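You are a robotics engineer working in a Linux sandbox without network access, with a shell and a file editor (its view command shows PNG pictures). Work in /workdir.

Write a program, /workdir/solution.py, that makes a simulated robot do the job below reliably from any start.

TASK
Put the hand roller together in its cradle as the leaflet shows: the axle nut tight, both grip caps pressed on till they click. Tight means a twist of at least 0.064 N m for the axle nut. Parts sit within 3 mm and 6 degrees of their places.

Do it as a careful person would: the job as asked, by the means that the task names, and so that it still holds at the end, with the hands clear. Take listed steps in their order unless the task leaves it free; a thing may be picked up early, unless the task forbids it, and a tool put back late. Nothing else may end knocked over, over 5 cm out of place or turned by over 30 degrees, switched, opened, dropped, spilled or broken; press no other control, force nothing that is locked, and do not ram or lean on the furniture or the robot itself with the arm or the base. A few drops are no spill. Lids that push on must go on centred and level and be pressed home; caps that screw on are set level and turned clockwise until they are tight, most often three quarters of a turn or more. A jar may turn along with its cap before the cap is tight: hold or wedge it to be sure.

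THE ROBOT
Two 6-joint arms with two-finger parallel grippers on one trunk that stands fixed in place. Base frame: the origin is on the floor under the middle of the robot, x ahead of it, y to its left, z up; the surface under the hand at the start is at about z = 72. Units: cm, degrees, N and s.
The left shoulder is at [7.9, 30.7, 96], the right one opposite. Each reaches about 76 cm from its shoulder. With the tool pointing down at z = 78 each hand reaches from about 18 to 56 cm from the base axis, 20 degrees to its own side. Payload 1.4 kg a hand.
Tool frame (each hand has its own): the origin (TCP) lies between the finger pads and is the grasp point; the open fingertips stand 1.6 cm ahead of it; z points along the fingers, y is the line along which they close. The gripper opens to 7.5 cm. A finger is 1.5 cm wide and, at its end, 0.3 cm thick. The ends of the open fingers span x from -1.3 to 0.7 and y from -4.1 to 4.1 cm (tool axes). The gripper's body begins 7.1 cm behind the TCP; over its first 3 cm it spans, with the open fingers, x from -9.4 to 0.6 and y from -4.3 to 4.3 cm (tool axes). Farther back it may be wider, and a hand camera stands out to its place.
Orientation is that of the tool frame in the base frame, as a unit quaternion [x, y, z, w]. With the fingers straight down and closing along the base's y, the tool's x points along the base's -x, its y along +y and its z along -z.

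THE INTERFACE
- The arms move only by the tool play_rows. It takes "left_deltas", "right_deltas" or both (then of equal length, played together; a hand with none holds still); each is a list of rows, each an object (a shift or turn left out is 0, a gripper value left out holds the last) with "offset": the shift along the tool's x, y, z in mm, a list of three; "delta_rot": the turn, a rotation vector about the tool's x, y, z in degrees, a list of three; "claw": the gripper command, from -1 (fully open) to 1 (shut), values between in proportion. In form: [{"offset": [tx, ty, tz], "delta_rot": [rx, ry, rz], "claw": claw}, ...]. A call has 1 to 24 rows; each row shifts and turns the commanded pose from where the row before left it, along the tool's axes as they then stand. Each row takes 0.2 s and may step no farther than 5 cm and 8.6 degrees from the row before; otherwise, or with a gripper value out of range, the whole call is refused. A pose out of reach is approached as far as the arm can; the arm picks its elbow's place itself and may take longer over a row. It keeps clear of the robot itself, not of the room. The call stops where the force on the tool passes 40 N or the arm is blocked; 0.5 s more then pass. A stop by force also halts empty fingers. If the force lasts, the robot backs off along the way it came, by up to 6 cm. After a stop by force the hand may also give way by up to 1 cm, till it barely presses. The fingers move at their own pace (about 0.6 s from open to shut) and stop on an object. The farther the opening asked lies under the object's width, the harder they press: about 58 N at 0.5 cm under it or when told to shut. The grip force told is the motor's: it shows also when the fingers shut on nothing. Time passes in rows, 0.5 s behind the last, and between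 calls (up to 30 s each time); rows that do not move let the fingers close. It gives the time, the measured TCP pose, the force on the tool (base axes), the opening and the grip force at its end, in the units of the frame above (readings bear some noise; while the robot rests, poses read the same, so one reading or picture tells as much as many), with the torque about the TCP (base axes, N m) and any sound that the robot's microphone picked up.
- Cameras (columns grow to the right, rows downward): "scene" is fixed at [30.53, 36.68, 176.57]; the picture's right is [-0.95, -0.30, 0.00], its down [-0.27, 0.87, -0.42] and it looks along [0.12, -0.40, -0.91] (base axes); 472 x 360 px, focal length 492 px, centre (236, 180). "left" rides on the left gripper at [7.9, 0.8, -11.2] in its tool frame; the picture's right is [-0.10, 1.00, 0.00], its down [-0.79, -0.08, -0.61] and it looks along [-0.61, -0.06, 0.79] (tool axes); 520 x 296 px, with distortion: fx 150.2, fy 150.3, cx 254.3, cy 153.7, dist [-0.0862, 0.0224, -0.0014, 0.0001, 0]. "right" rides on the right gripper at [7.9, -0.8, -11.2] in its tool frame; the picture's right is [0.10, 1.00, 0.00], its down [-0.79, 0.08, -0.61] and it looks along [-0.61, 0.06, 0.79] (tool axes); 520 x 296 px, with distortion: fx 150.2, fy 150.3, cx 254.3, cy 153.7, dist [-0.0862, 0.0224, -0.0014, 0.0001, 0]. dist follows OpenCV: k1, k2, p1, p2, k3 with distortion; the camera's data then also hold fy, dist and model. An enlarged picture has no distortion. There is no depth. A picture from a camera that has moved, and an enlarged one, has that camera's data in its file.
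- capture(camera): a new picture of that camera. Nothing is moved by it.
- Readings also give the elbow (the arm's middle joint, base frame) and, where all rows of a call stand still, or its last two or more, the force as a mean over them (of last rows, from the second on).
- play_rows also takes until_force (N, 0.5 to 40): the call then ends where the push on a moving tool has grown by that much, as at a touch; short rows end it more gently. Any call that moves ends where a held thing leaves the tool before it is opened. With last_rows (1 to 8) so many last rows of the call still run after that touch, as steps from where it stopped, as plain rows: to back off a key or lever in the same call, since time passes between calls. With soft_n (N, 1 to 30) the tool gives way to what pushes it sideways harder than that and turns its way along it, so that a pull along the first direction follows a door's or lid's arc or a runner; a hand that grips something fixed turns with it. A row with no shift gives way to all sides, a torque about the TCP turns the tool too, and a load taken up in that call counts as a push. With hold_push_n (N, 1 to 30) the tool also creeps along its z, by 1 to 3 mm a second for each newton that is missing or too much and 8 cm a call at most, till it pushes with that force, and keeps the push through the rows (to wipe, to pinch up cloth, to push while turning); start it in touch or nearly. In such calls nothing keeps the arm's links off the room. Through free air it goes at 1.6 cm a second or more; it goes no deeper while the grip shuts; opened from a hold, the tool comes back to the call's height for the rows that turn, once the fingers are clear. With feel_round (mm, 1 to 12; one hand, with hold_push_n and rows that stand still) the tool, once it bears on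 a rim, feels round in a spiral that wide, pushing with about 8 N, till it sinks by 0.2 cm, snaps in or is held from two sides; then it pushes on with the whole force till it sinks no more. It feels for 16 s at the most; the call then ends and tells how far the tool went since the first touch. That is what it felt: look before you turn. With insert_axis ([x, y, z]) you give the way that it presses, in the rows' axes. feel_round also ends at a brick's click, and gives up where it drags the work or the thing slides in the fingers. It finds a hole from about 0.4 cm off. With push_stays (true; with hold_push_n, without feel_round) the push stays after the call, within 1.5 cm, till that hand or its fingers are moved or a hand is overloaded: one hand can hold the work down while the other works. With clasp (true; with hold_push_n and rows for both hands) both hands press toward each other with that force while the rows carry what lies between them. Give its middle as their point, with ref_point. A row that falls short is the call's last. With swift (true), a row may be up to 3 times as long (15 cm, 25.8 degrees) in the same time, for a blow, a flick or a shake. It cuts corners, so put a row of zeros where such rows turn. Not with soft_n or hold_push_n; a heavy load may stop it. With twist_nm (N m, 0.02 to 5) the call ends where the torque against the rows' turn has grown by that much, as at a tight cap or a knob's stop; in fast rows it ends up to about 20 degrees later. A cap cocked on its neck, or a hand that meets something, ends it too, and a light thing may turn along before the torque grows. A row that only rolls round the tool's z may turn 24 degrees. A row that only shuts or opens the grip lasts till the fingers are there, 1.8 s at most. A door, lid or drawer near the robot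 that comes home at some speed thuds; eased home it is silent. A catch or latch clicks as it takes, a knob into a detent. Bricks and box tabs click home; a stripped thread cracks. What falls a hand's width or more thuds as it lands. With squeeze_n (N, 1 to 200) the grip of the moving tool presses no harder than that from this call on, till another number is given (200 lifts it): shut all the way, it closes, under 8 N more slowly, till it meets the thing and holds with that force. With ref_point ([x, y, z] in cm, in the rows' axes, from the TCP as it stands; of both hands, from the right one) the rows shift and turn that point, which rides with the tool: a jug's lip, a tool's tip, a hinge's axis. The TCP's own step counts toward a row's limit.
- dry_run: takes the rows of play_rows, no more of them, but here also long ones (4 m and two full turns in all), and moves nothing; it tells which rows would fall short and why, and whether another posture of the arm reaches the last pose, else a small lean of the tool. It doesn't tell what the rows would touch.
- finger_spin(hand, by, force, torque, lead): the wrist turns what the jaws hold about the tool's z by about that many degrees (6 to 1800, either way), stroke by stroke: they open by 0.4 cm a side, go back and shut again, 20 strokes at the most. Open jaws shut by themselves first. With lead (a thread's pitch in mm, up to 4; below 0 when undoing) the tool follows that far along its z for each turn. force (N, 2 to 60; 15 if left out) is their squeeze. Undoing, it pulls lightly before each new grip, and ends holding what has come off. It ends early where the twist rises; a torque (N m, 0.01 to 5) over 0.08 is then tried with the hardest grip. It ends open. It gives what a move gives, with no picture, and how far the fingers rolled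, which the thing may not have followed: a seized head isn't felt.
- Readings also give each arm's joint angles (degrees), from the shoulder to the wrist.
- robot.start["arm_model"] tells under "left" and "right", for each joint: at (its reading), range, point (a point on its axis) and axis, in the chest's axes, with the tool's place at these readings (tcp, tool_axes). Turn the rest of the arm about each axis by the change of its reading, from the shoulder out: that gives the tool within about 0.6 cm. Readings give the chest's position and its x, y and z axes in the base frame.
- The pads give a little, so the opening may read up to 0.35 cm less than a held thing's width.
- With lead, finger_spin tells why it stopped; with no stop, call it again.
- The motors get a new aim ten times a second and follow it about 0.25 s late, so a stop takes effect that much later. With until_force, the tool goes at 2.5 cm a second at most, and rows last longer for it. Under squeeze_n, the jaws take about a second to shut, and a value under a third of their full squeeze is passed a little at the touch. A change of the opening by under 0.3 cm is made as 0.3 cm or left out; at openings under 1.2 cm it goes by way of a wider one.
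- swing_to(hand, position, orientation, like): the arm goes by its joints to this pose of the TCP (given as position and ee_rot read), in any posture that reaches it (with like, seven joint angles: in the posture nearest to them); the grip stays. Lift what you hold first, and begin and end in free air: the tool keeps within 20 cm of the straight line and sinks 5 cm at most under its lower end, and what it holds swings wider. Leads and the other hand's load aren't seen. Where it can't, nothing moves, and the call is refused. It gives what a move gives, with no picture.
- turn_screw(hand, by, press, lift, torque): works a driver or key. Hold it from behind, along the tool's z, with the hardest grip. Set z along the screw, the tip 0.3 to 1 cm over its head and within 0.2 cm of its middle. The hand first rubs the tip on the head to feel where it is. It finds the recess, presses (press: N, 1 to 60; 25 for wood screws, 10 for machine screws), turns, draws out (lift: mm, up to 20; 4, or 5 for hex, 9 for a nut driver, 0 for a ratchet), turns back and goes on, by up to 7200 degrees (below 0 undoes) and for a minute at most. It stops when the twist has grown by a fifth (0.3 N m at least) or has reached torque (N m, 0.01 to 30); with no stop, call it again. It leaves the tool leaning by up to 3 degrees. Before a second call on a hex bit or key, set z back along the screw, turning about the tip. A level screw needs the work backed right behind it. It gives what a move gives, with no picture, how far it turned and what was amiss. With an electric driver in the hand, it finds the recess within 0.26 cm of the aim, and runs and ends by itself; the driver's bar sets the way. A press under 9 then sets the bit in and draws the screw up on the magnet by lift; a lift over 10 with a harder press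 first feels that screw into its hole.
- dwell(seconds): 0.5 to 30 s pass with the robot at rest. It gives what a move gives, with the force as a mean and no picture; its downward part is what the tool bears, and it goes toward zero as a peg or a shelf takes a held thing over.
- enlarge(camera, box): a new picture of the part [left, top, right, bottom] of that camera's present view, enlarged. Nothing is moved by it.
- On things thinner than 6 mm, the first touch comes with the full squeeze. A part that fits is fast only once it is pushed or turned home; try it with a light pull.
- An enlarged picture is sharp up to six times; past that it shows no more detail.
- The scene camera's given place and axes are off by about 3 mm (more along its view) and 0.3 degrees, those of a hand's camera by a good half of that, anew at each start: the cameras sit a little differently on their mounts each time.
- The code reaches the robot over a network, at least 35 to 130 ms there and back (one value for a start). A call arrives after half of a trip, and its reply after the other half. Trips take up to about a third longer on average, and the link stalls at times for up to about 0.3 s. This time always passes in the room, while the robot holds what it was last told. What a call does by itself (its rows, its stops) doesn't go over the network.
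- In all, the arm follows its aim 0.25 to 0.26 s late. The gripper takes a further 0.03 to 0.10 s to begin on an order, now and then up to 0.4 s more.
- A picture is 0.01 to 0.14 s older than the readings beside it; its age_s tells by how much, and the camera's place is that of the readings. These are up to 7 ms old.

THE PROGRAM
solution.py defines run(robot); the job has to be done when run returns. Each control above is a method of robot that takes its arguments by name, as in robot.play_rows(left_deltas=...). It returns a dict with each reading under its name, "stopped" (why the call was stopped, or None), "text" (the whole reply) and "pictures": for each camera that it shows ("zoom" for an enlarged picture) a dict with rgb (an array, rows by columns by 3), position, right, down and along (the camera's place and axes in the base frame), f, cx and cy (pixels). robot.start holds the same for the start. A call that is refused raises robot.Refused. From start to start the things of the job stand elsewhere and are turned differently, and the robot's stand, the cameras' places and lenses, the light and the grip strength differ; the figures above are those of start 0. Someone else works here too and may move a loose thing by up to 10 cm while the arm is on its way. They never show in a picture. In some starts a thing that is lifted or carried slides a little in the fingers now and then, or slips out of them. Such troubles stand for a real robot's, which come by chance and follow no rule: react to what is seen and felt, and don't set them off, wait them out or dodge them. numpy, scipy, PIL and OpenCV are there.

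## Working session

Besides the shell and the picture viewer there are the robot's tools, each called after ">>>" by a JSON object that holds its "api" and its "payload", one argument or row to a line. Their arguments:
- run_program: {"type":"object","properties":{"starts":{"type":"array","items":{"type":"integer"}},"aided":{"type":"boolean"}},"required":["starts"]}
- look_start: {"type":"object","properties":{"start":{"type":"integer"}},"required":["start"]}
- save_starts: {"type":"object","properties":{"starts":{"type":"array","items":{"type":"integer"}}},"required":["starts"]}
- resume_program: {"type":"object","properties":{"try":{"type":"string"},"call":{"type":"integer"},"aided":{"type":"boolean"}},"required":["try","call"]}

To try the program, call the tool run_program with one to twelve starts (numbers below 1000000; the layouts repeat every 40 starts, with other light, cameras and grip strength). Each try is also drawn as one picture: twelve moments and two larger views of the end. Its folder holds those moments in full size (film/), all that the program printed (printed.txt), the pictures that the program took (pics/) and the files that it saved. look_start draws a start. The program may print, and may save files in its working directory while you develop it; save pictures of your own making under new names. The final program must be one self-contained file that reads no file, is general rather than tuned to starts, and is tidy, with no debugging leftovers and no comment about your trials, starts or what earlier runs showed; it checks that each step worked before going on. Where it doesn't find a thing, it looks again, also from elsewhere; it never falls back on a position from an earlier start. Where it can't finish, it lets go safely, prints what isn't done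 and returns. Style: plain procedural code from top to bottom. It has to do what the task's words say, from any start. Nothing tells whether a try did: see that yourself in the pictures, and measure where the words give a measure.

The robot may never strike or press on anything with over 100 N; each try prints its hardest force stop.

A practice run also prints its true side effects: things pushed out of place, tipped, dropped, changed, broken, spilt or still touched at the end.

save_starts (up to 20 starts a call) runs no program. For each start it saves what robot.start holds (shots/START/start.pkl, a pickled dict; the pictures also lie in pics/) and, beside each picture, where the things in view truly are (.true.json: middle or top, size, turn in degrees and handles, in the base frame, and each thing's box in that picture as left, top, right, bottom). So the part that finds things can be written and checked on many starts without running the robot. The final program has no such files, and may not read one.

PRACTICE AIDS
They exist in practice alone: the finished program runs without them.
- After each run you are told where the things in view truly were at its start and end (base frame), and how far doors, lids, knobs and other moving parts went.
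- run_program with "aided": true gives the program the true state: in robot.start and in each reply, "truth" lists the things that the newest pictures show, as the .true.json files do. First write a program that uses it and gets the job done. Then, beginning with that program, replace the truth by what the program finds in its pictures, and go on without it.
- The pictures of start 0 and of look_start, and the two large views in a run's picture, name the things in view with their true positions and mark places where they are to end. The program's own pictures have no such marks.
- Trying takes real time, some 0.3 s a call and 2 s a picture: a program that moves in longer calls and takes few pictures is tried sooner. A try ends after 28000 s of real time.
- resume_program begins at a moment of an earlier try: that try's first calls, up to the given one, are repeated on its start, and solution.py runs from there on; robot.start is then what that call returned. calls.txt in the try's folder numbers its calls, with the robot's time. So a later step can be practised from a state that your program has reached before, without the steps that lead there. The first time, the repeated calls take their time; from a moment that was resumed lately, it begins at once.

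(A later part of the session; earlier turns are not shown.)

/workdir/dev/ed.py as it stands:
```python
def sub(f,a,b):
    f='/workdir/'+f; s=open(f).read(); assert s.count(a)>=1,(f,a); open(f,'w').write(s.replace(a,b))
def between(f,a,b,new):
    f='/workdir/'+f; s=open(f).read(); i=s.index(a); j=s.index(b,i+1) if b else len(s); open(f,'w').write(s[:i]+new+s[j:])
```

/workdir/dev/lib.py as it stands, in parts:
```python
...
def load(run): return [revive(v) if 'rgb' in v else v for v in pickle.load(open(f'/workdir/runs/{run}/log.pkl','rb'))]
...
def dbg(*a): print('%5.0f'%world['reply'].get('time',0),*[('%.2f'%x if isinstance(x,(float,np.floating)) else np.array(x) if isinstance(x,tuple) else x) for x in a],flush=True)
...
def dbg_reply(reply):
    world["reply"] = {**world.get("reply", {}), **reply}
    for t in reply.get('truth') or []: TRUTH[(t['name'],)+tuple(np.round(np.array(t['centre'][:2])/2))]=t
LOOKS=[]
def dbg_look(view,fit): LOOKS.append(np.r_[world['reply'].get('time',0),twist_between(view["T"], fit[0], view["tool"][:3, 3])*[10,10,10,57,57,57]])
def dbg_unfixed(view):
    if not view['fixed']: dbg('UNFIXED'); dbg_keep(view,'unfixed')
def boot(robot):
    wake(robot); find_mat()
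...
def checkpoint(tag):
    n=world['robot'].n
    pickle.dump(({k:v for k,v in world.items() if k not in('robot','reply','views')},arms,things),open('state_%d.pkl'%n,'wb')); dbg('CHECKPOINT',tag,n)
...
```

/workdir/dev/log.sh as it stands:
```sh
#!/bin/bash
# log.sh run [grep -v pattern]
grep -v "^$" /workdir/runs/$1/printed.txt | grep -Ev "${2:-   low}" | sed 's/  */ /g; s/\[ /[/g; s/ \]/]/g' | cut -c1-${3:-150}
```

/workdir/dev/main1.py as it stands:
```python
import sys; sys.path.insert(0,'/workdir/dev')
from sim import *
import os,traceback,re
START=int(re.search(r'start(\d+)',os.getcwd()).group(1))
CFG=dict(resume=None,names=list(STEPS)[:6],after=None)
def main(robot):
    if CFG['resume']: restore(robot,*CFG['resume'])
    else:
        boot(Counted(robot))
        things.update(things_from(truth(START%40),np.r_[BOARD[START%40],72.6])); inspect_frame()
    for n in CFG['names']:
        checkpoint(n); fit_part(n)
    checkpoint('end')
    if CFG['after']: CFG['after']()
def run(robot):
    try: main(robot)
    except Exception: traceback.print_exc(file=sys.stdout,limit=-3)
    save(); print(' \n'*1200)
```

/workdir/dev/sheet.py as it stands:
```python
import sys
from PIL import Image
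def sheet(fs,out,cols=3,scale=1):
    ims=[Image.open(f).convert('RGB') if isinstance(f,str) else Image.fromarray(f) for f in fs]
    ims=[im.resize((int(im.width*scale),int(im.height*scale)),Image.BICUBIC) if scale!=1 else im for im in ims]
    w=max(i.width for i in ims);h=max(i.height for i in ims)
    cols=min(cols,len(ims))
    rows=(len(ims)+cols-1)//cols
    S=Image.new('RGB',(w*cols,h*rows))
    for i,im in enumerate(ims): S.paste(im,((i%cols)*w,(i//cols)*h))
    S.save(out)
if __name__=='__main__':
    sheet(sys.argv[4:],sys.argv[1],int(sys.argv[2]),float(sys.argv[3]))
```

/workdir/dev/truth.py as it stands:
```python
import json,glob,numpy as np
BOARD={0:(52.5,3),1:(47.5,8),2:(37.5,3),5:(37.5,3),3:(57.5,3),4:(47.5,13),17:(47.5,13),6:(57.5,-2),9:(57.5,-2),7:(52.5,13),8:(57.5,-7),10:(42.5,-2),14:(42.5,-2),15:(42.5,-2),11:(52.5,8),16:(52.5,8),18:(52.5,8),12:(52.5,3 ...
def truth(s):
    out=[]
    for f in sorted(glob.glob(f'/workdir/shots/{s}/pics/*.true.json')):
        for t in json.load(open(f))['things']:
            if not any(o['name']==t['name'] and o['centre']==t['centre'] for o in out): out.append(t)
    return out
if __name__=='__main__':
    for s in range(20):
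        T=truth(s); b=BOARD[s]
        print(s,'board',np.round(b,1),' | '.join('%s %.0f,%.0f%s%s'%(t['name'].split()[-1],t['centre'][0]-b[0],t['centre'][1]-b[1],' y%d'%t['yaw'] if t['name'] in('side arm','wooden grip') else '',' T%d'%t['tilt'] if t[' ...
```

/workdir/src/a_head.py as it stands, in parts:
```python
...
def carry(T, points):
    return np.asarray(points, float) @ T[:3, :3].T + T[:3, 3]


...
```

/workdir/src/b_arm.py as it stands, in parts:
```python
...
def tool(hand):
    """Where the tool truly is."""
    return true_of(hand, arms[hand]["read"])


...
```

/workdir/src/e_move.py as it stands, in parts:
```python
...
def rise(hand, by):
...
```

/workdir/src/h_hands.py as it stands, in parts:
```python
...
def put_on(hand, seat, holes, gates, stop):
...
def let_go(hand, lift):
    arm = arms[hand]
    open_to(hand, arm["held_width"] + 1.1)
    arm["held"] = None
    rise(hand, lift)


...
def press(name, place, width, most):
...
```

```bash
cd /workdir; ls runs/031_start2 runs/031_start2/* | head -40; grep -il click runs/031_start2/* 2>/dev/null; grep -i -n "click\|sound" runs/031_start2/calls.txt | head; tail -5 runs/031_start2/calls.txt; dev/log.sh 031_start2 | head -120; cat dev/sim.py
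```

```text
runs/031_start2/calls.txt
runs/031_start2/film.png
runs/031_start2/log.pkl
runs/031_start2/printed.txt
runs/031_start2/solution.py
runs/031_start2/state_1083.pkl
runs/031_start2/state_937.pkl
runs/031_start2/state_951.pkl

runs/031_start2:
calls.txt
film
film.png
log.pkl
pics
printed.txt
solution.py
state_1083.pkl
state_937.pkl
state_951.pkl

runs/031_start2/film:
00_1182s.png
01_1245s.png
02_1245s.png
03_1311s.png
04_1311s.png
05_1380s.png
06_1380s.png
07_1453s.png
08_1453s.png
09_1531s.png
10_1531s.png
11_1538s.png

runs/031_start2/pics:
1012_zoom.json
1012_zoom.png
1013_zoom.json
1013_zoom.png
runs/031_start2/log.pkl
1265 1537.0 s enlarge
1266 1537.2 s enlarge
1267 1537.3 s enlarge
1268 1537.4 s enlarge
1269 1537.5 s enlarge
 1184 CHECKPOINT end 937
 1193 frame 0.74 [5.51 6.06 0.09] tilt 0.8 yaw -90.1
 1193 CHECKPOINT near cap 951
 1193 PLAN near cap right [0. -0. -1.] [0.01 0.01 -1.]
 1207 hover near cap 0.95 [-0.11 -0.26 -0.02 -0.01 0.02 0.]
 1212 at grasp [-0.52 -0.57 -0.74 -0.04 0.01 -0.01] [-3.9 -1.3 0.]
 1215 shut 1.32 15.20 [-1.4 0. -0.6]
 1215 in fingers 1.00 [0.5 -0.41 0.37 0.02 0.02 -0.] [-0.09 0. 1.58]
 1217 hold 1 0.98 [0.07 0.07 -0.04] [-0.01 0.11 -0.] 1.32
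 1223 hold 1 0.83 [0.12 0.06 -0.09] [-0.07 -0.22 0.] 1.32
 1245 lined up [0.06 0.18]
 1250 hold 1 0.81 [0.11 0.09 -0.13] [-0.02 -0.44 0.] 1.32
 1265 frame 0.78 [5.49 6.07 0.09] tilt 0.7 yaw -89.9
 1265 seated near cap [0.85 0.85 0.85 0.85 0.43 0.42 0.42 0.4 0.29 0.] [-0.01 -0.01 0.2]
 1298 lined up [0.1 0.11]
 1309 push 4.00 [5.8 -6. 6.5] [0.65 0.06 -0.4 -0.13 0.19 0.16] None
 1311 push 8.00 [-4.5 4.1 8.1] [0.61 -1.27 -1.2 -0.24 -0.03 -0.42] None
 1314 push 12.00 [-1.3 0.4 12.4] [-0.77 -0.71 -3.2 -0.03 0.25 -0.16] None
 1316 push 16.00 [-1.8 1.1 16.7] [-1.49 -0.98 -3.6 0.06 0.32 -0.25] None
 1318 push 20.00 [-2. 1.7 21.1] [-2.19 -0.81 -4.3 -0.04 0.66 -0.16] None
 1320 push 24.00 [0. 0.4 23.7] [-4.55 0.11 -6.71 0.39 1.24 0.11] None
 1322 push 28.00 [3.2 -4.8 28.5] [-4.8 0.27 -7.61 0.26 1.43 0.11] None
 1323 push 32.00 [-2.6 -0.1 30.4] [-6. 0.76 -12.01 0.58 1.78 -0.14] None
 1338 frame 0.80 [5.51 6.08 0.09] tilt 0.8 yaw -90.0
 1338 seated near cap [0.76 0.76 0.76 0.76 0.29 0.35 0.35 0.35 0.13 0.] [0.03 0. 0.06]
 1338 CHECKPOINT far cap 1083
 1338 PLAN far cap right [0. 0. -1.] [0.01 0.01 -1.]
 1353 hover far cap 0.97 [-0.15 -0.25 0.02 -0.02 0.03 -0.]
 1360 at grasp [0.33 0.71 0.79 0.01 0.01 -0.01] [-0.8 0.7 1.3]
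 1362 shut 1.32 15.20 [1.2 0.4 0.9]
 1362 in fingers 0.98 [-0.22 0.61 -0.09 0.04 0.02 -0.] [0.02 0.01 1.79]
 1364 hold 1 0.96 [0.04 -0.04 -0.08] [-0.13 0.31 -0.] 1.32
 1368 hold 1 0.81 [-0.07 -0.05 0.15] [-0.37 0.13 0.] 1.32
 1372 lined up [0.06 0.02]
 1375 hold 1 0.98 [0.08 -0.07 -0.15] [-0.31 -0.11 0.] 1.32
 1396 frame 0.80 [5.51 6.09 0.06] tilt 0.7 yaw -89.9
 1396 seated far cap [0.87 0.87 0.86 0.87 0.48 0.37 0.37 0.36 0.37 0.] [-0.03 0. 0.28]
 1405 lined up [0.03 0.09]
 1414 push 4.00 [2.1 0.1 7.8] [0.45 -0.48 -0.4 -0.26 0.19 -0.11] None
 1415 push 8.00 [-4.1 -1.6 10.6] [0.22 -0.21 -1.21 -0.4 0.28 -0.11] None
 1417 push 12.00 [-0.7 0.2 13.8] [-0.37 -1.16 -3.01 -0.57 0.59 -0.11] None
 1419 push 16.00 [1.4 0.5 17.8] [-0.84 -0.85 -3.51 -0.55 0.48 0.12] None
 1421 push 20.00 [-0.7 -0.5 20.2] [-0.88 -1.05 -4.11 -0.88 1. 0.01] None
 1423 push 24.00 [0.4 0.3 23.3] [-0.68 -1.38 -4.61 -0.99 0.98 0.01] None
 1424 push 28.00 [-1.7 0.1 27.2] [-2.4 -2.3 -6.32 -1.07 1.43 0.01] None
 1426 push 32.00 [1.5 1.4 30.3] [-4.22 -3.19 -10.92 -1.37 1.84 0.02] None
 1440 frame 0.80 [5.49 6.07 0.06] tilt 0.7 yaw -89.9
 1440 seated far cap [0.86 0.86 0.86 0.75 0.38 0.4 0.4 0.39 0.37 0.] [-0.05 -0.03 0.19]
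 1450 lined up [0.06 0.16]
 1458 push 4.00 [-7.6 -4.4 6.3] [-0.17 -0.18 -0.7 0.05 0.25 0.11] None
 1461 push 8.00 [2.9 2.4 11.9] [-2.34 -1.1 -1.21 -0.35 0.85 0.01] None
 1463 push 12.00 [2.1 1.9 15.5] [-1.25 -0.47 -2.01 -0.26 0.52 0.11] None
 1464 push 16.00 [0.1 1.2 16.7] [-0.93 -0.43 -2.71 -0.46 0.82 0.12] None
 1466 push 20.00 [-0.9 -0.3 20.3] [-0.96 -0.44 -3.01 -0.49 0.93 -0.13] None
 1468 push 24.00 [0.2 2.1 23.9] [-1.75 -1.09 -4.41 -0.69 1.23 -0.02] None
 1470 push 28.00 [1.5 1.6 27.8] [-2.5 -1.74 -5.71 -0.86 1.42 -0.02] None
 1471 push 32.00 [-0.4 0.7 31.3] [-3.71 -2.2 -9.71 -1.08 1.83 -0.02] None
 1485 frame 0.81 [5.49 6.02 0.08] tilt 0.7 yaw -89.8
 1485 seated far cap [0.81 0.79 0.86 0.44 0.41 0.38 0.39 0.36 0.24 0.] [-0.08 -0. 0.17]
 1501 lined up [0.09 0.08]
 1510 push 4.00 [-4.1 -3.2 6.1] [0.27 -0.01 -0.6 -0.03 0.11 -0.11] None
 1512 push 8.00 [-4.3 -2.5 10.] [0.02 -2.16 -1. -0.2 0.3 -0.25] None
 1514 push 12.00 [2.3 1.8 13.5] [-1.87 -2.21 -1.71 -0.4 0.6 -0.22] None
 1516 push 16.00 [0.2 -0.3 16.7] [-0.94 -1.51 -2.41 -0.37 0.49 -0.22] None
 1518 push 20.00 [0.4 -0.2 20.1] [-0.69 -1.55 -3.21 -0.54 0.68 -0.22] None
 1519 push 24.00 [0.2 0.2 24.] [-1.95 -2.27 -4.31 -0.6 0.9 -0.21] None
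 1521 push 28.00 [0.2 0.9 27.3] [-2.71 -2.32 -5.61 -0.77 1.09 -0.1] None
 1522 push 32.00 [-0.1 -0.1 30.5] [-4.34 -2.92 -10.02 -1.14 1.58 -0.1] None
 1537 frame 0.79 [5.46 6. 0.1] tilt 0.8 yaw -89.7
 1537 seated far cap [0.77 0.82 0.83 0.46 0.4 0.4 0.38 0.36 0.2 0.] [-0.06 -0.01 0.15]
Traceback (most recent call last):
 File "/workdir/dev/main1.py", line 14, in main
 if CFG['after']: CFG['after']()
 ~~~~~~~~~~~~^^
 File "solution.py", line 6, in caps
 for n in ('near cap','far cap'): checkpoint(n); fit_part(n)
 ~~~~~~~~^^^
 File "/workdir/src/k_job.py", line 88, in fit_part
 raise Trouble("the %s does not go down to its seat" % name)
lib.Trouble: the far cap does not go down to its seat
 
 
 
 
 
 
 
 
 
 
 
 
 
 
 
 
 
 
 
 
 
 
 
 
 
 
 
 
 
 
 
 
 
 
 
 
 
 
 
 
from lib import *
from truth import truth,BOARD
def things_from(tr,origin):
    out={}; caps=0
    for t in tr:
        k=t['name'].split()[-1]
        if k in('board','leaflet','frame'): continue
        R=turn('z',t['yaw'])@turn('x',t.get('tilt',0) if t.get('tilt',0)>45 else 0)
        name=k
        if k=='bush': name='upper bush' if t.get('tilt',0)>90 else 'lower bush'
        if k=='cap': name=('near cap','far cap')[caps]; caps+=1
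        out[name]=dict(kind=k,T=pose(np.array(t['centre'])-origin-R@SHAPES[k]['middle'],R))
    return out
FRAME=pose([5.5,6,0],turn('z',-90))
SEAT={'lower bush':pose([0,0,.3]),'core':pose([0,0,1.]),'sleeve':pose([0,0,1.]),'upper bush':pose([0,0,8.7],turn('x',180)),'grip':pose([11.2,0,3.4]),'arm':pose([0,0,5.6]),'nut':pose([0,0,9.0]),'near cap':pose([7.8,0,5.9]),'far cap':pose([14.6,0,5.9])}
LIFT={'lower bush':9,'core':10.5,'sleeve':10.5,'upper bush':4.5,'grip':4.6,'arm':2.8,'nut':2.6,'near cap':2.4,'far cap':2.4}
def setup(s):
    world.update(origin=np.r_[BOARD[s],72.6],dice=np.random.default_rng(0))
    for h,sd in zip(HANDS,(1,-1)):
        arms[h]=dict(read=pose(np.array([29,41*sd,97])-world['origin'],facing(15*sd)),play=0,model=MODEL_MEAN.copy(),held=None,width=7.5,parked=True)
    things.clear(); things.update(things_from(truth(s),world['origin'])); things['frame']=dict(kind='frame',T=FRAME); things['fixtures']=dict(kind='fixtures',T=np.eye(4))
def desc(T): 
    return 'dir %s x%.0f'%(T[:3,2],heading(-T[:3,0]))
if __name__=='__main__':
  for s in map(int,sys.argv[1:]):
    setup(s); print('start',s,BOARD[s])
    for n in SEAT:
        if n not in things: continue
        t=time.time(); end=shifted(FRAME@SEAT[n],[0,0,2.4 if n=='lower bush' else 0.05]); p=plan_carry(n,things[n]['T'],end,LIFT[n])
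        print(' ',n,things[n]['T'][:2,3]+world['origin'][:2],'%.1fs'%(time.time()-t),p and (p['hand'],round(float(p['worth']),1),desc(p['start']@p['grasp']),desc(p['end']@p['grasp'])))
        things[n]['T']=FRAME@SEAT[n]
```

```bash
cd /workdir; python3 - <<'E'
import re
b=open('runs/031_start2/log.pkl','rb').read()
for m in re.finditer(rb'(?i)click',b): print(b[max(0,m.start()-80):m.end()+80])
import pickle
L=pickle.load(open('runs/031_start2/log.pkl','rb'))
for t in L[-1]['truth']: print(t)
E
sed -n 985,1070p runs/031_start2/calls.txt | cut -c1-150 | tr '\n' ';' | cut -c1-3000; ls runs/031_start2/pics | wc -l; cat runs/031_start2/pics/1012_zoom.json; python3 -c "
import pickle
d=pickle.load(open('/workdir/shots/2/start.pkl','rb')); print(d.keys()); print(d['text'])"
```

```text
b'\xe6\xea\xe6\xdb\xdd\xd9\xec\xed\xe9\xf3\xf3\xef\xf3\xf2\xef\xf3\xf3\xef\xf2\xf1\xeePMGTRKRPJROJQOJOMFMJENKFNLFNLFNKFNKFNKFMJDLJDMKELJCLKCKJCLJCLICKIBLICLJCLICLIBKIBLHCNJDMICKHBIGAIF@KHAMKCMJCKHALICLJCMJDLICLIBNJCOLDNKDNLEPOHOMG'
b'QOJQOIQOIOMGKJCLKEMLFNMHOMGOLFMLEJICKICLJCMJDLJCMJCMKDKIBJHAJIBKHBLHBLICMJDMJELICLICKHBLJCKIBKIAKIBLJBMLDLKCKIBLJBLICLJCMJDOLFMKDNLFOMFOLFQOGOMFOMFQOGRNHPLGPNGQOIRPI'
b'NMGPMIQOJONHOLFOLFNKENKEMJEMKDMLDMLDLJBMLELKDJHCKICKICLJBMKDMKDMJCKHBKJALJBNKDMJCLICKHBJGAKIBLIBLJCLJCKJCMKDNMFMKDMKDNKEOMENLEMJCPMFPMFRPHSQJSOIQNGQNGQNGSOIRPIRPISQJ'
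b'PPIPNIRPJRPIPMFOLGNKFLJEMJDNLENMFNLFMLENLFLJEKICLICLJDLJCMKDNKEMJDMKCMJBLJBMJCLICLICKIBKIAJHAKHALIBLJCLJDMLENLFMKENKENKEOLEOMFOLFOMFPMFQOGRPHROHPNGOMFQNGSOIQOHROHROI'
b'\x11\x10\r\x16\x16\x13\x19\x18\x16\x15\x13\x11\x16\x14\x11\x14\x14\x11\r\r\x0b\x17\x16\x13872QOIXVPSQLPNHNLFLJDKICMJENLELKDMJDMJDLICLHCLICLICLIBLJCLICKHAKIBLJCLIBJGALJBNLCMJCMIBMJBMJCMKDMJCLIAMJCMJCMKCNLEMJDOLFMKDMLEMKDOMEQNGPMFQNG'
b'\xf5\xf0\xef\xf7\xf2\xf0\xf7\xf2\xf0\xf6\xf1\xef\xf4\xef\xee\xf6\xf0\xee\xf5\xef\xee\xf7\xf1\xef\xf6\xf1\xefggcnnjyzu\x85\x84\x80\x8d\x8d\x87\x91\x91\x8dihd$!\x1e\x07\x02\x00\x11\n\x07\x0c\x04\x00\x17\x0f\n=81SPHLIBJGAJHBKHCLICKHBKHBLIBJIBKICLJCMKDLJCLICKICIH@JIBKJBKIBIG@KIBMIBLIBLIBLHBKIBLICMJCLJCLKCNKENLD'
b'ggcnnjyzu\x85\x84\x80\x8d\x8d\x87\x91\x91\x8dihd$!\x1e\x07\x02\x00\x11\n\x07\x0c\x04\x00\x17\x0f\n=81SPHLIBJGAJHBKHCLICKHBKHBLIBJIBKICLJCMKDLJCLICKICIH@JIBKJBKIBIG@KIBMIBLIBLIBLHBKIBLICMJCLJCLKCNKENLDNLEPMFPMFNLDNLDOLFPMFOMFQNG'
b"\xf5\xf0\xef\xf6\xf0\xef\xf6\xf1\xef\xf5\xf1\xee\xf6\xf1\xef\xf6\xf0\xee\xf5\xef\xee\xf6\xf0\xee\xf6\xf0\xee\xf6\xf0\xee\xf5\xf0\xefopkuup\x80\x81|\x88\x87\x83\x90\x8f\x8b\x92\x91\x8dQPM\x12\x10\x0c\x07\x03\x00\n\x05\x02\n\x05\x01'!\x1cIE?QNGJHBKICLICKHCKIBKHBKHAIF@JIAKICKICLJCLJBLICLICKIBLICLKCLIBJG@LHCNJDNKEMJCMICLJDKJCKJCMKELJC"
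b"uup\x80\x81|\x88\x87\x83\x90\x8f\x8b\x92\x91\x8dQPM\x12\x10\x0c\x07\x03\x00\n\x05\x02\n\x05\x01'!\x1cIE?QNGJHBKICLICKHCKIBKHBKHAIF@JIAKICKICLJCLJBLICLICKIBLICLKCLIBJG@LHCNJDNKEMJCMICLJDKJCKJCMKELJCNKDNKDMKDOMFPNGNLEMKENKFOLEOMFQNHOLF"
b'\xf6\xf0\xef\xf6\xf0\xef\xf5\xf0\xee\xf5\xee\xee\xf5\xf0\xee\xf6\xf1\xef\xf7\xf2\xf0\xf6\xf1\xef\xf6\xf0\xef\xf6\xef\xee\xf6\xf0\xee\xf5\xf0\xee\xf6\xf0\xee\x81\x81z\x84\x84\x7f\x87\x88\x82\x8e\x8e\x88\x97\x97\x92jie\x19\x18\x13\x04\x01\x00\x17\x13\x0e$ \x1cC@;RNINKEMICLICKIBLIBLJDMKELKDKIBJHBJHAJHBKHALIBKJCKICJIBJJBJHAJH@JH@KHAKHAJH@LICMICMKCMKDLJCMJC'
b'b`ZcaZdb[dc[cbZdc[ec\\ed\\fd]ed^ge_fe^ge_ge_he^ge_he_gf_hf`he_if_if`if`igajhbjgalhclickibjibkjdlkdnlenlenleomgmlenmfpmgpnhqohrpiqoirojppiqpirqjrpjrqksqjsqjrphrphpogqqi'
b'?=9?>9A?:B@:DB=CB<DC>DC=FC>FD>GE@EE>ED>GE?GE?HF@HF@IHAJHCIFAIF@JIBKICLIDLJELICLJCLICKHBLJDLJDLJDMKEOLFPLFOLFPMGPMGOLGOLGQOIPOGPNFQPHRPISPIROIRPIRQJSQJRPJRQJROITRKTSK'
b'=<8@>9=<7?=9A=9A?;B@<A?;CA<CB<EC=DA;FD>FD?ED>FE?EC>FD=GE>JGAKJBJHAIG@JHBJHBJHAKICLICKHBKJCKICNKDMKENLFOLENLENLEOLENKDNLENLEMKEPNGOMFOLEPMFOMGPNHROIRPITQKTQKSQJSPJQNI'
b'HE?IF?JG@HE?IG@JGAKHBJHAJF@IF@JHAJG@IG@HG>IG?KHAIGAHGAKHBLIBKHAMJCMKCLICMJDLICLICLICKJBLJCKJANKCOMENLENLEOMFOMFPNFQOHSOHPMGPNHPNGQOGQNGROISQISPIQOHPOHQOIQNHRPJSQJSQJ'
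b'JGAKIBKHAIF@HD?IE@JG@IG?JIAJHAJGAIG@JHAJHAJHAJHAIF?LIBKJDJHAJGAJHBKJDLJCMJCNKEMICLICKHBLICKIBMJCNLDPMFOMFNKENLEOMEOMFQOHQOHQOGPNFQNGPNHPNGQNHSPJTQKROIQOINMEPNGQNHSQJ'
b'caZdaZda[eb\\fc]ec]ed]gd]he^gc^fc]fd^hf^fe]jh`jg_ig^hf^jgaif`ig_jg_ig_kjcjhakibljclickibmkcnldpmfomfomflkdmldqpgrqipoirpirohsqjsphsqjtrkurktrktslttlutluslwtmwunvumxvn'
b'%# &$"(&%\'\'%(\'%,)\',*&0.*0.+1.+30.62/30-620963;95C@;HE?EB=HE@JHCKHBJE@IFAJHBKHCKHCLICKIBJGAJHALJCMKCKIAKHAKGALJCOLEOKDNJEOKEPNGOMFOMGONFPMFOKEPMFQOHSQISQHSQIQNGQOHQOI'
b'*(%,+(,+(.-*0.+.,*0.,31.520741962=96A>:CA<FC>GD?GD?HF@IF@IG@JHALIAKHBKHALHBLIBMJCLICKICKHAKHALICLICMKDOLEMJCOKEPLEOLDOKDOMFMLCMKCLJBPNFPMFQOFRPGQOGQOGRPHSQJRPHRPIUSL'
b"+*'*)&-,).,*0-*20-62/620620:74>:7D@;HD?SOIYTOLHCGD=IG@JHAHF@KIBKIAKH@KHAJGAKICLJCLICKG@KHAKIBKJBLIBNLENKEOKFMKENJDOLFNKDMJCMKCNLENKDOLEQNFPMFPMGQOHPOGQOGQNGROIPOGRPH"
b'wtpzxs\x80~x\x86\x84\x7f_\\X52.63/<85?;8D@;IE@VQKXUNOKDIG?JG@IG>JG?IG?KGAKGAKG@LH@KH@LIBNICMICLICKJBKIALJCMJDLJCMJCKIBMJDOLEPMFOKDNKCPMFQMFPNFPNFPMEQNGPLGQNGQNGRPIPNGQNGTPJSPIUQJ'
b'db[ca[cb[db\\db[fd]ec\\ed\\ge^ge]hf_he^hf^ge^ge^hf_he_if_jh`hg`ge]he^jg_jg_jh`kibmjclickicnkeoleomfpmfomfnmeonfomfpmfnldoneomeomfqphrpirohpmgqphsritrkvtlwulxwmwvmxvoxwo'
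b'\x1f\x1f\x1c \x1f\x1c\x1f\x1f\x1c! \x1e#" %$"&$!\'%#\'%$*)&,*\'+)&-+)/,+/,+1/-62073152/731:53>:7B?:GE@KHDKHCLHCLICKIDLKCLKDNLENKDNKCNLEMKEMKENLFNLFQNHQNGQOGROHROIRPIQOHQNGPMGRNHROHRPIRPIRPHSQJSQI'
b'&*#$)"$("#\'"$("$("!&""(""\'"#("!%!#\'#040:=9(+&!$\x1f"&!!&!%\'"!#\x1f35.LLFMLEJICLJDMJDLJCLICKICMJDNKENLENLEONFSPHURJTPIUQJWTLZVO\\YSWYR?MF1HB0LE/LF.MF0NF1OG0NH0NH1NG/LF0NG0MF'
985 1234.6 s play_rows;986 1235.4 s play_rows;987 1236.3 s play_rows;988 1237.1 s play_rows;989 1237.2 s enlarge;990 1238.1 s play_rows;991 1239.0 s play_rows;992 1239.8 s play_rows;993 1240.6 s play_rows;994 1241.5 s play_rows;995 1242.3 s play_rows;996 1243.1 s play_rows;997 1244.0 s play_rows;998 1244.8 s play_rows;999 1244.9 s enlarge;1000 1245.8 s play_rows;1001 1246.7 s play_rows;1002 1247.5 s play_rows;1003 1248.3 s play_rows;1004 1249.2 s play_rows;1005 1250.0 s play_rows;1006 1250.1 s enlarge;1007 1251.0 s play_rows;1008 1252.4 s play_rows;1009 1253.8 s play_rows;1010 1255.7 s play_rows;1011 1256.7 s play_rows;1012 1259.8 s play_rows;1013 1261.5 s play_rows;1014 1261.6 s enlarge;1015 1261.8 s enlarge;1016 1261.9 s enlarge;1017 1262.0 s enlarge;1018 1262.2 s enlarge;1019 1265.4 s play_rows;1020 1265.5 s enlarge;1021 1265.7 s enlarge;1022 1265.9 s enlarge;1023 1266.0 s enlarge;1024 1266.1 s enlarge;1025 1272.5 s play_rows;1026 1274.1 s play_rows;1027 1279.6 s play_rows;1028 1281.4 s play_rows;1029 1281.5 s enlarge;1030 1283.2 s play_rows;1031 1284.0 s play_rows;1032 1285.2 s play_rows;1033 1286.0 s play_rows;1034 1286.9 s play_rows;1035 1287.7 s play_rows;1036 1288.5 s play_rows;1037 1289.5 s play_rows;1038 1290.3 s play_rows;1039 1291.1 s play_rows;1040 1292.0 s play_rows;1041 1292.8 s play_rows;1042 1294.0 s play_rows;1043 1294.1 s enlarge;1044 1295.0 s play_rows;1045 1295.8 s play_rows;1046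 1296.7 s play_rows;1047 1297.5 s play_rows;1048 1298.4 s play_rows;1049 1298.5 s enlarge;1050 1299.4 s play_rows;1051 1300.2 s play_rows;1052 1301.2 s play_rows;1053 1302.1 s play_rows;1054 1302.9 s play_rows;1055 1303.8 s play_rows;1056 1304.6 s play_rows;1057 1305.4 s play_rows;1058 1306.3 s play_rows;1059 1307.1 s play_rows;1060 1309.0 s play_rows;1061 1311.0 s play_rows;1062 1313.6 s play_rows;1063 1315.6 s play_rows;1064 1317.7 s play_rows;1065 1319.7 s play_rows;1066 1321.5 s play_rows;1067 1323.4 s play_rows;1068 1328.0 s play_rows;1069 1329.4 s play_rows;1070 1330.5 s play_rows;
198
{"position": [30.98, 1.2, 97.44], "right": [0.0999, 0.9943, 0.039], "down": [0.6081, -0.0921, 0.7885], "along": [0.7876, -0.0551, -0.6137], "f": 221.4, "cx": 252.8, "cy": 229.9, "age_s": 0.044}dict_keys(['stopped', 'text', 'time', 'left_position', 'left_ee_rot', 'left_contact_force', 'left_torque', 'left_grip_width', 'left_grip_force', 'left_joint angles', 'left_elbow', 'right_position', 'right_ee_rot', 'right_contact_force', 'right_torque', 'right_grip_width', 'right_grip_force', 'right_joint angles', 'right_elbow', 'chest position', 'chest axes', 'pictures', 'arm_model'])
time: 0.0
left_position: [30.55, 13.28, 96.91]
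left_ee_rot: [0.002, 1.0, -0.005, 0.0]
left_contact_force: [-0.2, -0.3, -0.2]
left_torque: [-0.01, -0.01, 0.0]
left_grip_width: 7.51
left_grip_force: 0.0
left_joint angles: [29.8, 13.4, 0.0, 92.1, 74.3, 89.5, 29.6]
left_elbow: [12.99, 26.01, 121.7]
right_position: [31.04, -12.28, 96.9]
right_ee_rot: [0.0, 1.0, 0.004, 0.0]
right_contact_force: [-0.9, -0.9, -0.1]
right_torque: [0.02, 0.01, -0.02]
right_grip_width: 7.51
right_grip_force: 0.0
right_joint angles: [30.9, 15.4, 0.0, 89.5, 74.8, 89.6, 30.9]
right_elbow: [13.68, -25.4, 121.5]
chest position: [-0.01, -0.02, 96.01]
chest axes: [[1.0, 0.0, 0.0], [0.0, 1.0, 0.0], [0.0, 0.0, 1.0]]
```

```bash
cd /workdir; python3 - <<'E'
import sys; sys.path.insert(0,'dev')
from ed import *
sub('dev/lib.py','''    world["reply"] = {**world.get("reply", {}), **reply}
''','''    world["reply"] = {**world.get("reply", {}), **reply}
    odd=[l for l in (reply.get('text') or '').split('\\n') if l.strip() and not l.startswith(('time:','left_','right_','chest'))]
    odd=[l for l in odd if 'picture' not in l and 'zoom' not in l]
    keys=[k for k in reply if not k.startswith(('left_','right_','chest')) and k not in('stopped','text','time','pictures','truth','arm_model')]
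    if odd or keys: dbg('NOTE',getattr(world.get('robot'),'n',0),' | '.join(odd)[:300],{k:str(reply[k])[:80] for k in keys})
''')
E
cat > solution.py <<'E'
import sys; sys.path.insert(0,'/workdir/dev')
from main1 import *
def caps():
    rise('left',3); things['nut']['T']=things['frame']['T']@STEPS['nut']['seat']
    inspect_frame()
    for n in ('near cap',): checkpoint(n); fit_part(n)
CFG.update(resume=('029_start2',937),names=[],after=caps)
E
```

```text
(no output)
```

>>> {"api": "resume_program", "payload": {
  "try": "029_start2",
  "call": 937
}}

```text
start 2: the program ran to its end; ended at 1245 s after 64 calls; force stops 0; side effects: none; picture: runs/032_start2/film.png
truly, at the start (base frame, cm): nylon bush middle [23.6, 23.3, 73.3], turned -141.0 degrees; roller core middle [27.6, 1.0, 76.1], turned -138.0 degrees; rubber sleeve middle [26.1, 15.2, 76.1], turned -99.0 degrees; nylon bush middle [41.0, 27.0, 73.3], turned 90.0 degrees; wooden grip middle [35.7, 8.9, 73.7], turned 143.0 degrees; side arm middle [39.4, 37.2, 74.3], turned 35.0 degrees; axle nut middle [21.3, -12.4, 73.1], turned 157.0 degrees; grip cap middle [37.6, -11.6, 73.2], turned 136.0 degrees; grip cap middle [35.9, -19.2, 73.2], turned 135.0 degrees; roller frame middle [43.0, 1.3, 77.7], turned -90.0 degrees; project board middle [37.5, 3.0, 74.3], turned -90.0 degrees; hand roller leaflet middle [70.5, 10.2, 85.3], turned -100.0 degrees
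truly, at the end (base frame, cm): rubber sleeve middle [43.2, 9.1, 77.1], turned -24.0 degrees; nylon bush middle [43.1, 9.1, 80.6], turned 59.0 degrees; wooden grip middle [43.0, -2.1, 77.1], turned 90.0 degrees; side arm middle [43.0, 1.4, 79.9], turned -90.0 degrees; axle nut middle [43.1, 9.1, 82.2], turned 49.0 degrees; grip cap middle [43.0, 1.2, 79.3], turned 98.0 degrees; grip cap middle [35.9, -19.2, 73.2], turned 135.0 degrees; roller frame middle [43.0, 1.4, 77.7], turned -90.0 degrees; project board middle [37.5, 3.0, 74.3], turned -90.0 degrees; hand roller leaflet middle [70.5, 10.2, 85.3], turned -100.0 degrees
w -90.0
 1244 seated near cap [0.88 0.88 0.88 0.88 0.5  0.3  0.37 0.36 0.37 0.  ] [0.07 0.   0.13]
```

```bash
cd /workdir; dev/log.sh 032_start2 "^ *$" 200 | head -70
```

```text
 1184 NOTE 937 left joints allow a turn about the tool's z of: [190.0, -50.0] {"left joints allow a turn about the tool's z of": '[190.0, -50.0]'}
 1184 CHECKPOINT end 937
 1185 NOTE 938 left joints allow a turn about the tool's z of: [190.0, -50.0] {"left joints allow a turn about the tool's z of": '[190.0, -50.0]'}
 1187 NOTE 939 left joints allow a turn about the tool's z of: [160.0, -80.0] {"left joints allow a turn about the tool's z of": '[160.0, -80.0]'}
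 1189 NOTE 940 left joints allow a turn about the tool's z of: [160.0, -80.0] {"left joints allow a turn about the tool's z of": '[160.0, -80.0]'}
 1189 NOTE 941 1.47 times; it has an f, cx and cy of its own {'1.47 times; it has an f, cx and cy of its own': ''}
 1189 NOTE 942 3.44 times; it has an f, cx and cy of its own {'3.44 times; it has an f, cx and cy of its own': ''}
 1189 NOTE 943 5.55 times; it has an f, cx and cy of its own {'5.55 times; it has an f, cx and cy of its own': ''}
 1189 NOTE 944 5.83 times; it has an f, cx and cy of its own {'5.83 times; it has an f, cx and cy of its own': ''}
 1189 NOTE 945 5.58 times; it has an f, cx and cy of its own {'5.58 times; it has an f, cx and cy of its own': ''}
 1193 NOTE 946 left joints allow a turn about the tool's z of: [70.0, -160.0] {"left joints allow a turn about the tool's z of": '[70.0, -160.0]'}
 1193 NOTE 947 1.47 times; it has an f, cx and cy of its own {'1.47 times; it has an f, cx and cy of its own': ''}
 1193 NOTE 948 1.84 times; it has an f, cx and cy of its own {'1.84 times; it has an f, cx and cy of its own': ''}
 1193 NOTE 949 5.18 times; it has an f, cx and cy of its own {'5.18 times; it has an f, cx and cy of its own': ''}
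 1193 NOTE 950 5.84 times; it has an f, cx and cy of its own {'5.84 times; it has an f, cx and cy of its own': ''}
 1193 NOTE 951 5.91 times; it has an f, cx and cy of its own {'5.91 times; it has an f, cx and cy of its own': ''}
 1193 frame 0.75 [5.52 6.06 0.08] tilt 0.7 yaw -90.2
 1193 CHECKPOINT near cap 951
 1193 PLAN near cap right [0. -0. -1.] [0.01 0.01 -1.]
 1200 NOTE 952 left joints allow a turn about the tool's z of: [110.0, -130.0] {"left joints allow a turn about the tool's z of": '[110.0, -130.0]'}
 1200 NOTE 953 left joints allow a turn about the tool's z of: [110.0, -130.0] {"left joints allow a turn about the tool's z of": '[110.0, -130.0]'}
 1206 NOTE 954 right joints allow a turn about the tool's z of: [90.0, -150.0] {"right joints allow a turn about the tool's z of": '[90.0, -150.0]'}
 1207 NOTE 955 right joints allow a turn about the tool's z of: [90.0, -150.0] {"right joints allow a turn about the tool's z of": '[90.0, -150.0]'}
 1207 NOTE 956 1.47 times; it has an f, cx and cy of its own {'1.47 times; it has an f, cx and cy of its own': ''}
 1207 NOTE 957 5.91 times; it has an f, cx and cy of its own {'5.91 times; it has an f, cx and cy of its own': ''}
 1207 hover near cap 0.93 [-0.18 -0.23 -0.01 -0.01 0.03 -0.]
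 1209 NOTE 958 right joints allow a turn about the tool's z of: [90.0, -150.0] {"right joints allow a turn about the tool's z of": '[90.0, -150.0]'}
 1210 NOTE 959 right joints allow a turn about the tool's z of: [90.0, -150.0] {"right joints allow a turn about the tool's z of": '[90.0, -150.0]'}
 1211 NOTE 960 right joints allow a turn about the tool's z of: [90.0, -150.0] {"right joints allow a turn about the tool's z of": '[90.0, -150.0]'}
 1212 NOTE 961 right joints allow a turn about the tool's z of: [90.0, -150.0] {"right joints allow a turn about the tool's z of": '[90.0, -150.0]'}
 1212 NOTE 962 right joints allow a turn about the tool's z of: [90.0, -150.0] {"right joints allow a turn about the tool's z of": '[90.0, -150.0]'}
 1212 at grasp [-0.06 0.53 -0.37 -0.04 -0.04 0.] [0.5 -0.1 1.7]
 1215 NOTE 963 right joints allow a turn about the tool's z of: [90.0, -150.0] {"right joints allow a turn about the tool's z of": '[90.0, -150.0]'}
 1215 shut 1.32 15.50 [0.9 1.4 0.6]
 1215 NOTE 964 1.47 times; it has an f, cx and cy of its own {'1.47 times; it has an f, cx and cy of its own': ''}
 1215 NOTE 965 5.96 times; it has an f, cx and cy of its own {'5.96 times; it has an f, cx and cy of its own': ''}
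 1215 in fingers 1.00 [0.03 0.42 -0.11 0.04 0. -0.] [-0.08 0.01 1.6]
 1217 NOTE 966 right joints allow a turn about the tool's z of: [90.0, -150.0] {"right joints allow a turn about the tool's z of": '[90.0, -150.0]'}
 1217 NOTE 967 5.91 times; it has an f, cx and cy of its own {'5.91 times; it has an f, cx and cy of its own': ''}
 1217 hold 1 1.00 [0.01 0.04 0.05] [-0.03 0.12 -0.] 1.32
 1220 NOTE 968 right joints allow a turn about the tool's z of: [40.0, -200.0] {"right joints allow a turn about the tool's z of": '[40.0, -200.0]'}
 1220 NOTE 969 1.47 times; it has an f, cx and cy of its own {'1.47 times; it has an f, cx and cy of its own': ''}
 1220 NOTE 970 5.91 times; it has an f, cx and cy of its own {'5.91 times; it has an f, cx and cy of its own': ''}
 1220 hold 1 0.93 [0.05 0.04 0.02] [0.07 0.03 0.] 1.32
 1222 NOTE 971 right joints allow a turn about the tool's z of: [40.0, -200.0] {"right joints allow a turn about the tool's z of": '[40.0, -200.0]'}
 1222 low 2.45 lag 0.00 [1.33 -1.99] [-3.5 -2.6 -0.7] 1.32
 1223 NOTE 972 right joints allow a turn about the tool's z of: [40.0, -200.0] {"right joints allow a turn about the tool's z of": '[40.0, -200.0]'}
 1223 low 2.03 lag 0.19 [0.86 -1.13] [2.9 2.1 0.5] 1.32
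 1224 NOTE 973 right joints allow a turn about the tool's z of: [40.0, -200.0] {"right joints allow a turn about the tool's z of": '[40.0, -200.0]'}
 1224 low 1.44 lag 0.20 [0.62 -0.95] [1.4 1.3 0.7] 1.32
 1224 NOTE 974 right joints allow a turn about the tool's z of: [40.0, -200.0] {"right joints allow a turn about the tool's z of": '[40.0, -200.0]'}
 1225 NOTE 975 right joints allow a turn about the tool's z of: [40.0, -200.0] {"right joints allow a turn about the tool's z of": '[40.0, -200.0]'}
 1225 NOTE 976 1.47 times; it has an f, cx and cy of its own {'1.47 times; it has an f, cx and cy of its own': ''}
 1225 lined up [0.02 0.02]
 1226 NOTE 977 right joints allow a turn about the tool's z of: [40.0, -200.0] {"right joints allow a turn about the tool's z of": '[40.0, -200.0]'}
 1226 low 0.82 lag 0.00 [-1. -0.6] [2.2 1.2 1.1] 1.32
 1227 NOTE 978 right joints allow a turn about the tool's z of: [40.0, -200.0] {"right joints allow a turn about the tool's z of": '[40.0, -200.0]'}
 1227 low 0.72 lag 0.10 [-1.65 -0.53] [-11.7 -10.2 0.1] 1.32
 1228 NOTE 979 right joints allow a turn about the tool's z of: [40.0, -200.0] {"right joints allow a turn about the tool's z of": '[40.0, -200.0]'}
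 1228 low 0.58 lag 0.13 [-0.35 -0.41] [-3. -2.6 2.3] 1.32
 1228 NOTE 980 5.91 times; it has an f, cx and cy of its own {'5.91 times; it has an f, cx and cy of its own': ''}
 1228 hold 1 0.93 [0.04 0.04 0.02] [0.06 0.03 0.] 1.32
 1229 NOTE 981 right joints allow a turn about the tool's z of: [40.0, -200.0] {"right joints allow a turn about the tool's z of": '[40.0, -200.0]'}
 1229 low 0.22 lag 0.00 [-0.15 0.53] [-0.7 -0.7 1.3] 1.32
 1230 NOTE 982 right joints allow a turn about the tool's z of: [40.0, -200.0] {"right joints allow a turn about the tool's z of": '[40.0, -200.0]'}
 1230 low 0.21 lag 0.14 [-0.16 0.63] [-0.8 -0.3 1.] 1.32
 1230 NOTE 983 right joints allow a turn about the tool's z of: [40.0, -200.0] {"right joints allow a turn about the tool's z of": '[40.0, -200.0]'}
 1230 low 0.17 lag 0.25 [0.17 0.27] [2.3 1.1 1.7] 1.32
 1231 NOTE 984 right joints allow a turn about the tool's z of: [40.0, -200.0] {"right joints allow a turn about the tool's z of": '[40.0, -200.0]'}
 1231 low 0.15 lag 0.39 [-0.34 1.12] [7.4 5. 1.3] 1.32
```

```bash
cd /workdir; python3 - <<'E'
import sys; sys.path.insert(0,'dev')
from ed import *
between('dev/lib.py',"    odd=[l for l in (reply","    for t in reply.get('truth')",'''    odd=[l for l in (reply.get('text') or '').split('\\n') if l.strip() and not l.startswith(('time:','left_','right_','chest'))]
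    odd=[l for l in odd if 'picture' not in l and 'zoom' not in l and 'joints allow' not in l and 'of its own' not in l]
    if odd: dbg('NOTE',getattr(world.get('robot'),'n',0),' | '.join(odd)[:300])
''')
E
cat dev/ed.py; sed -n 28,40p dev/lib.py
cat > solution.py <<'E'
import sys; sys.path.insert(0,'/workdir/dev')
from main1 import *
def caps():
    rise('left',3); things['nut']['T']=things['frame']['T']@STEPS['nut']['seat']
    inspect_frame()
    for n in ('near cap',):
        step = STEPS[n]
        hand, seat, holes = fetch(n)
        put_on(hand, seat, holes, step["gates"], step["stop"])
        things[n]["T"] = tool(hand) @ arms[hand]["hold"]
        let_go(hand, max(2.5, 11.5 - tool(hand)[2, 3]))
        print(height_over_seat(n))
        press(n, carry(things[n]["T"], step['presses'][0][0]), 0, 28)
        print(height_over_seat(n))
CFG.update(resume=('029_start2',937),names=[],after=caps)
E
```

```text
def sub(f,a,b):
    f='/workdir/'+f; s=open(f).read(); assert s.count(a)>=1,(f,a); open(f,'w').write(s.replace(a,b))
def between(f,a,b,new):
    f='/workdir/'+f; s=open(f).read(); i=s.index(a); j=s.index(b,i+1) if b else len(s); open(f,'w').write(s[:i]+new+s[j:])
    keep(v,tag=tag,name=name,fit=T,things={k:dict(t) for k,t in things.items()},time=world['reply'].get('time',0),held=arms[v['hand']]['held'])
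def goto(hand,T):
    c=read_of(hand,T); assert room_left(hand,c)>0,(T,joints_for(hand,c))
    r=play(hand,sweep(hand,arms[hand]['read'],c)+[c])
    if r['stopped']: print('STOP',r['stopped'])
TRUTH={}
def dbg_reply(reply):
    world["reply"] = {**world.get("reply", {}), **reply}
    odd=[l for l in (reply.get('text') or '').split('\n') if l.strip() and not l.startswith(('time:','left_','right_','chest'))]
    odd=[l for l in odd if 'picture' not in l and 'zoom' not in l and 'joints allow' not in l and 'of its own' not in l]
    if odd: dbg('NOTE',getattr(world.get('robot'),'n',0),' | '.join(odd)[:300])
    for t in reply.get('truth') or []: TRUTH[(t['name'],)+tuple(np.round(np.array(t['centre'][:2])/2))]=t
LOOKS=[]
```

>>> {"api": "resume_program", "payload": {
  "try": "029_start2",
  "call": 937,
  "aided": true
}}

```text
start 2: the program ran to its end; ended at 1311 s after 116 calls; force stops 0; side effects: none; picture: runs/033_start2/film.png
truly, at the start (base frame, cm): nylon bush middle [23.6, 23.3, 73.3], turned -141.0 degrees; roller core middle [27.6, 1.0, 76.1], turned -138.0 degrees; rubber sleeve middle [26.1, 15.2, 76.1], turned -99.0 degrees; nylon bush middle [41.0, 27.0, 73.3], turned 90.0 degrees; wooden grip middle [35.7, 8.9, 73.7], turned 143.0 degrees; side arm middle [39.4, 37.2, 74.3], turned 35.0 degrees; axle nut middle [21.3, -12.4, 73.1], turned 157.0 degrees; grip cap middle [37.6, -11.6, 73.2], turned 136.0 degrees; grip cap middle [35.9, -19.2, 73.2], turned 135.0 degrees; roller frame middle [43.0, 1.3, 77.7], turned -90.0 degrees; project board middle [37.5, 3.0, 74.3], turned -90.0 degrees; hand roller leaflet middle [70.5, 10.2, 85.3], turned -100.0 degrees
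truly, at the end (base frame, cm): nylon bush middle [43.1, 9.1, 73.6], turned 115.0 degrees; rubber sleeve middle [43.2, 9.1, 77.1], turned -24.0 degrees; nylon bush middle [43.1, 9.1, 80.6], turned 59.0 degrees; wooden grip middle [43.0, -2.1, 77.1], turned 90.0 degrees; side arm middle [43.0, 1.4, 79.9], turned -90.0 degrees; axle nut middle [43.1, 9.1, 82.2], turned 49.0 degrees; grip cap middle [43.0, 1.3, 79.2], turned -100.0 degrees; grip cap middle [35.9, -19.2, 73.2], turned 135.0 degrees; roller frame middle [43.0, 1.4, 77.7], turned -90.0 degrees; project board middle [37.5, 3.0, 74.3], turned -90.0 degrees; hand roller leaflet middle [70.5, 10.2, 85.3], turned -100.0 degrees
 near cap [0.75 0.74 0.75 0.4  0.29 0.36 0.35 0.36 0.15 0.  ] [0.02 0.   0.05]
0.05492932424895702
```

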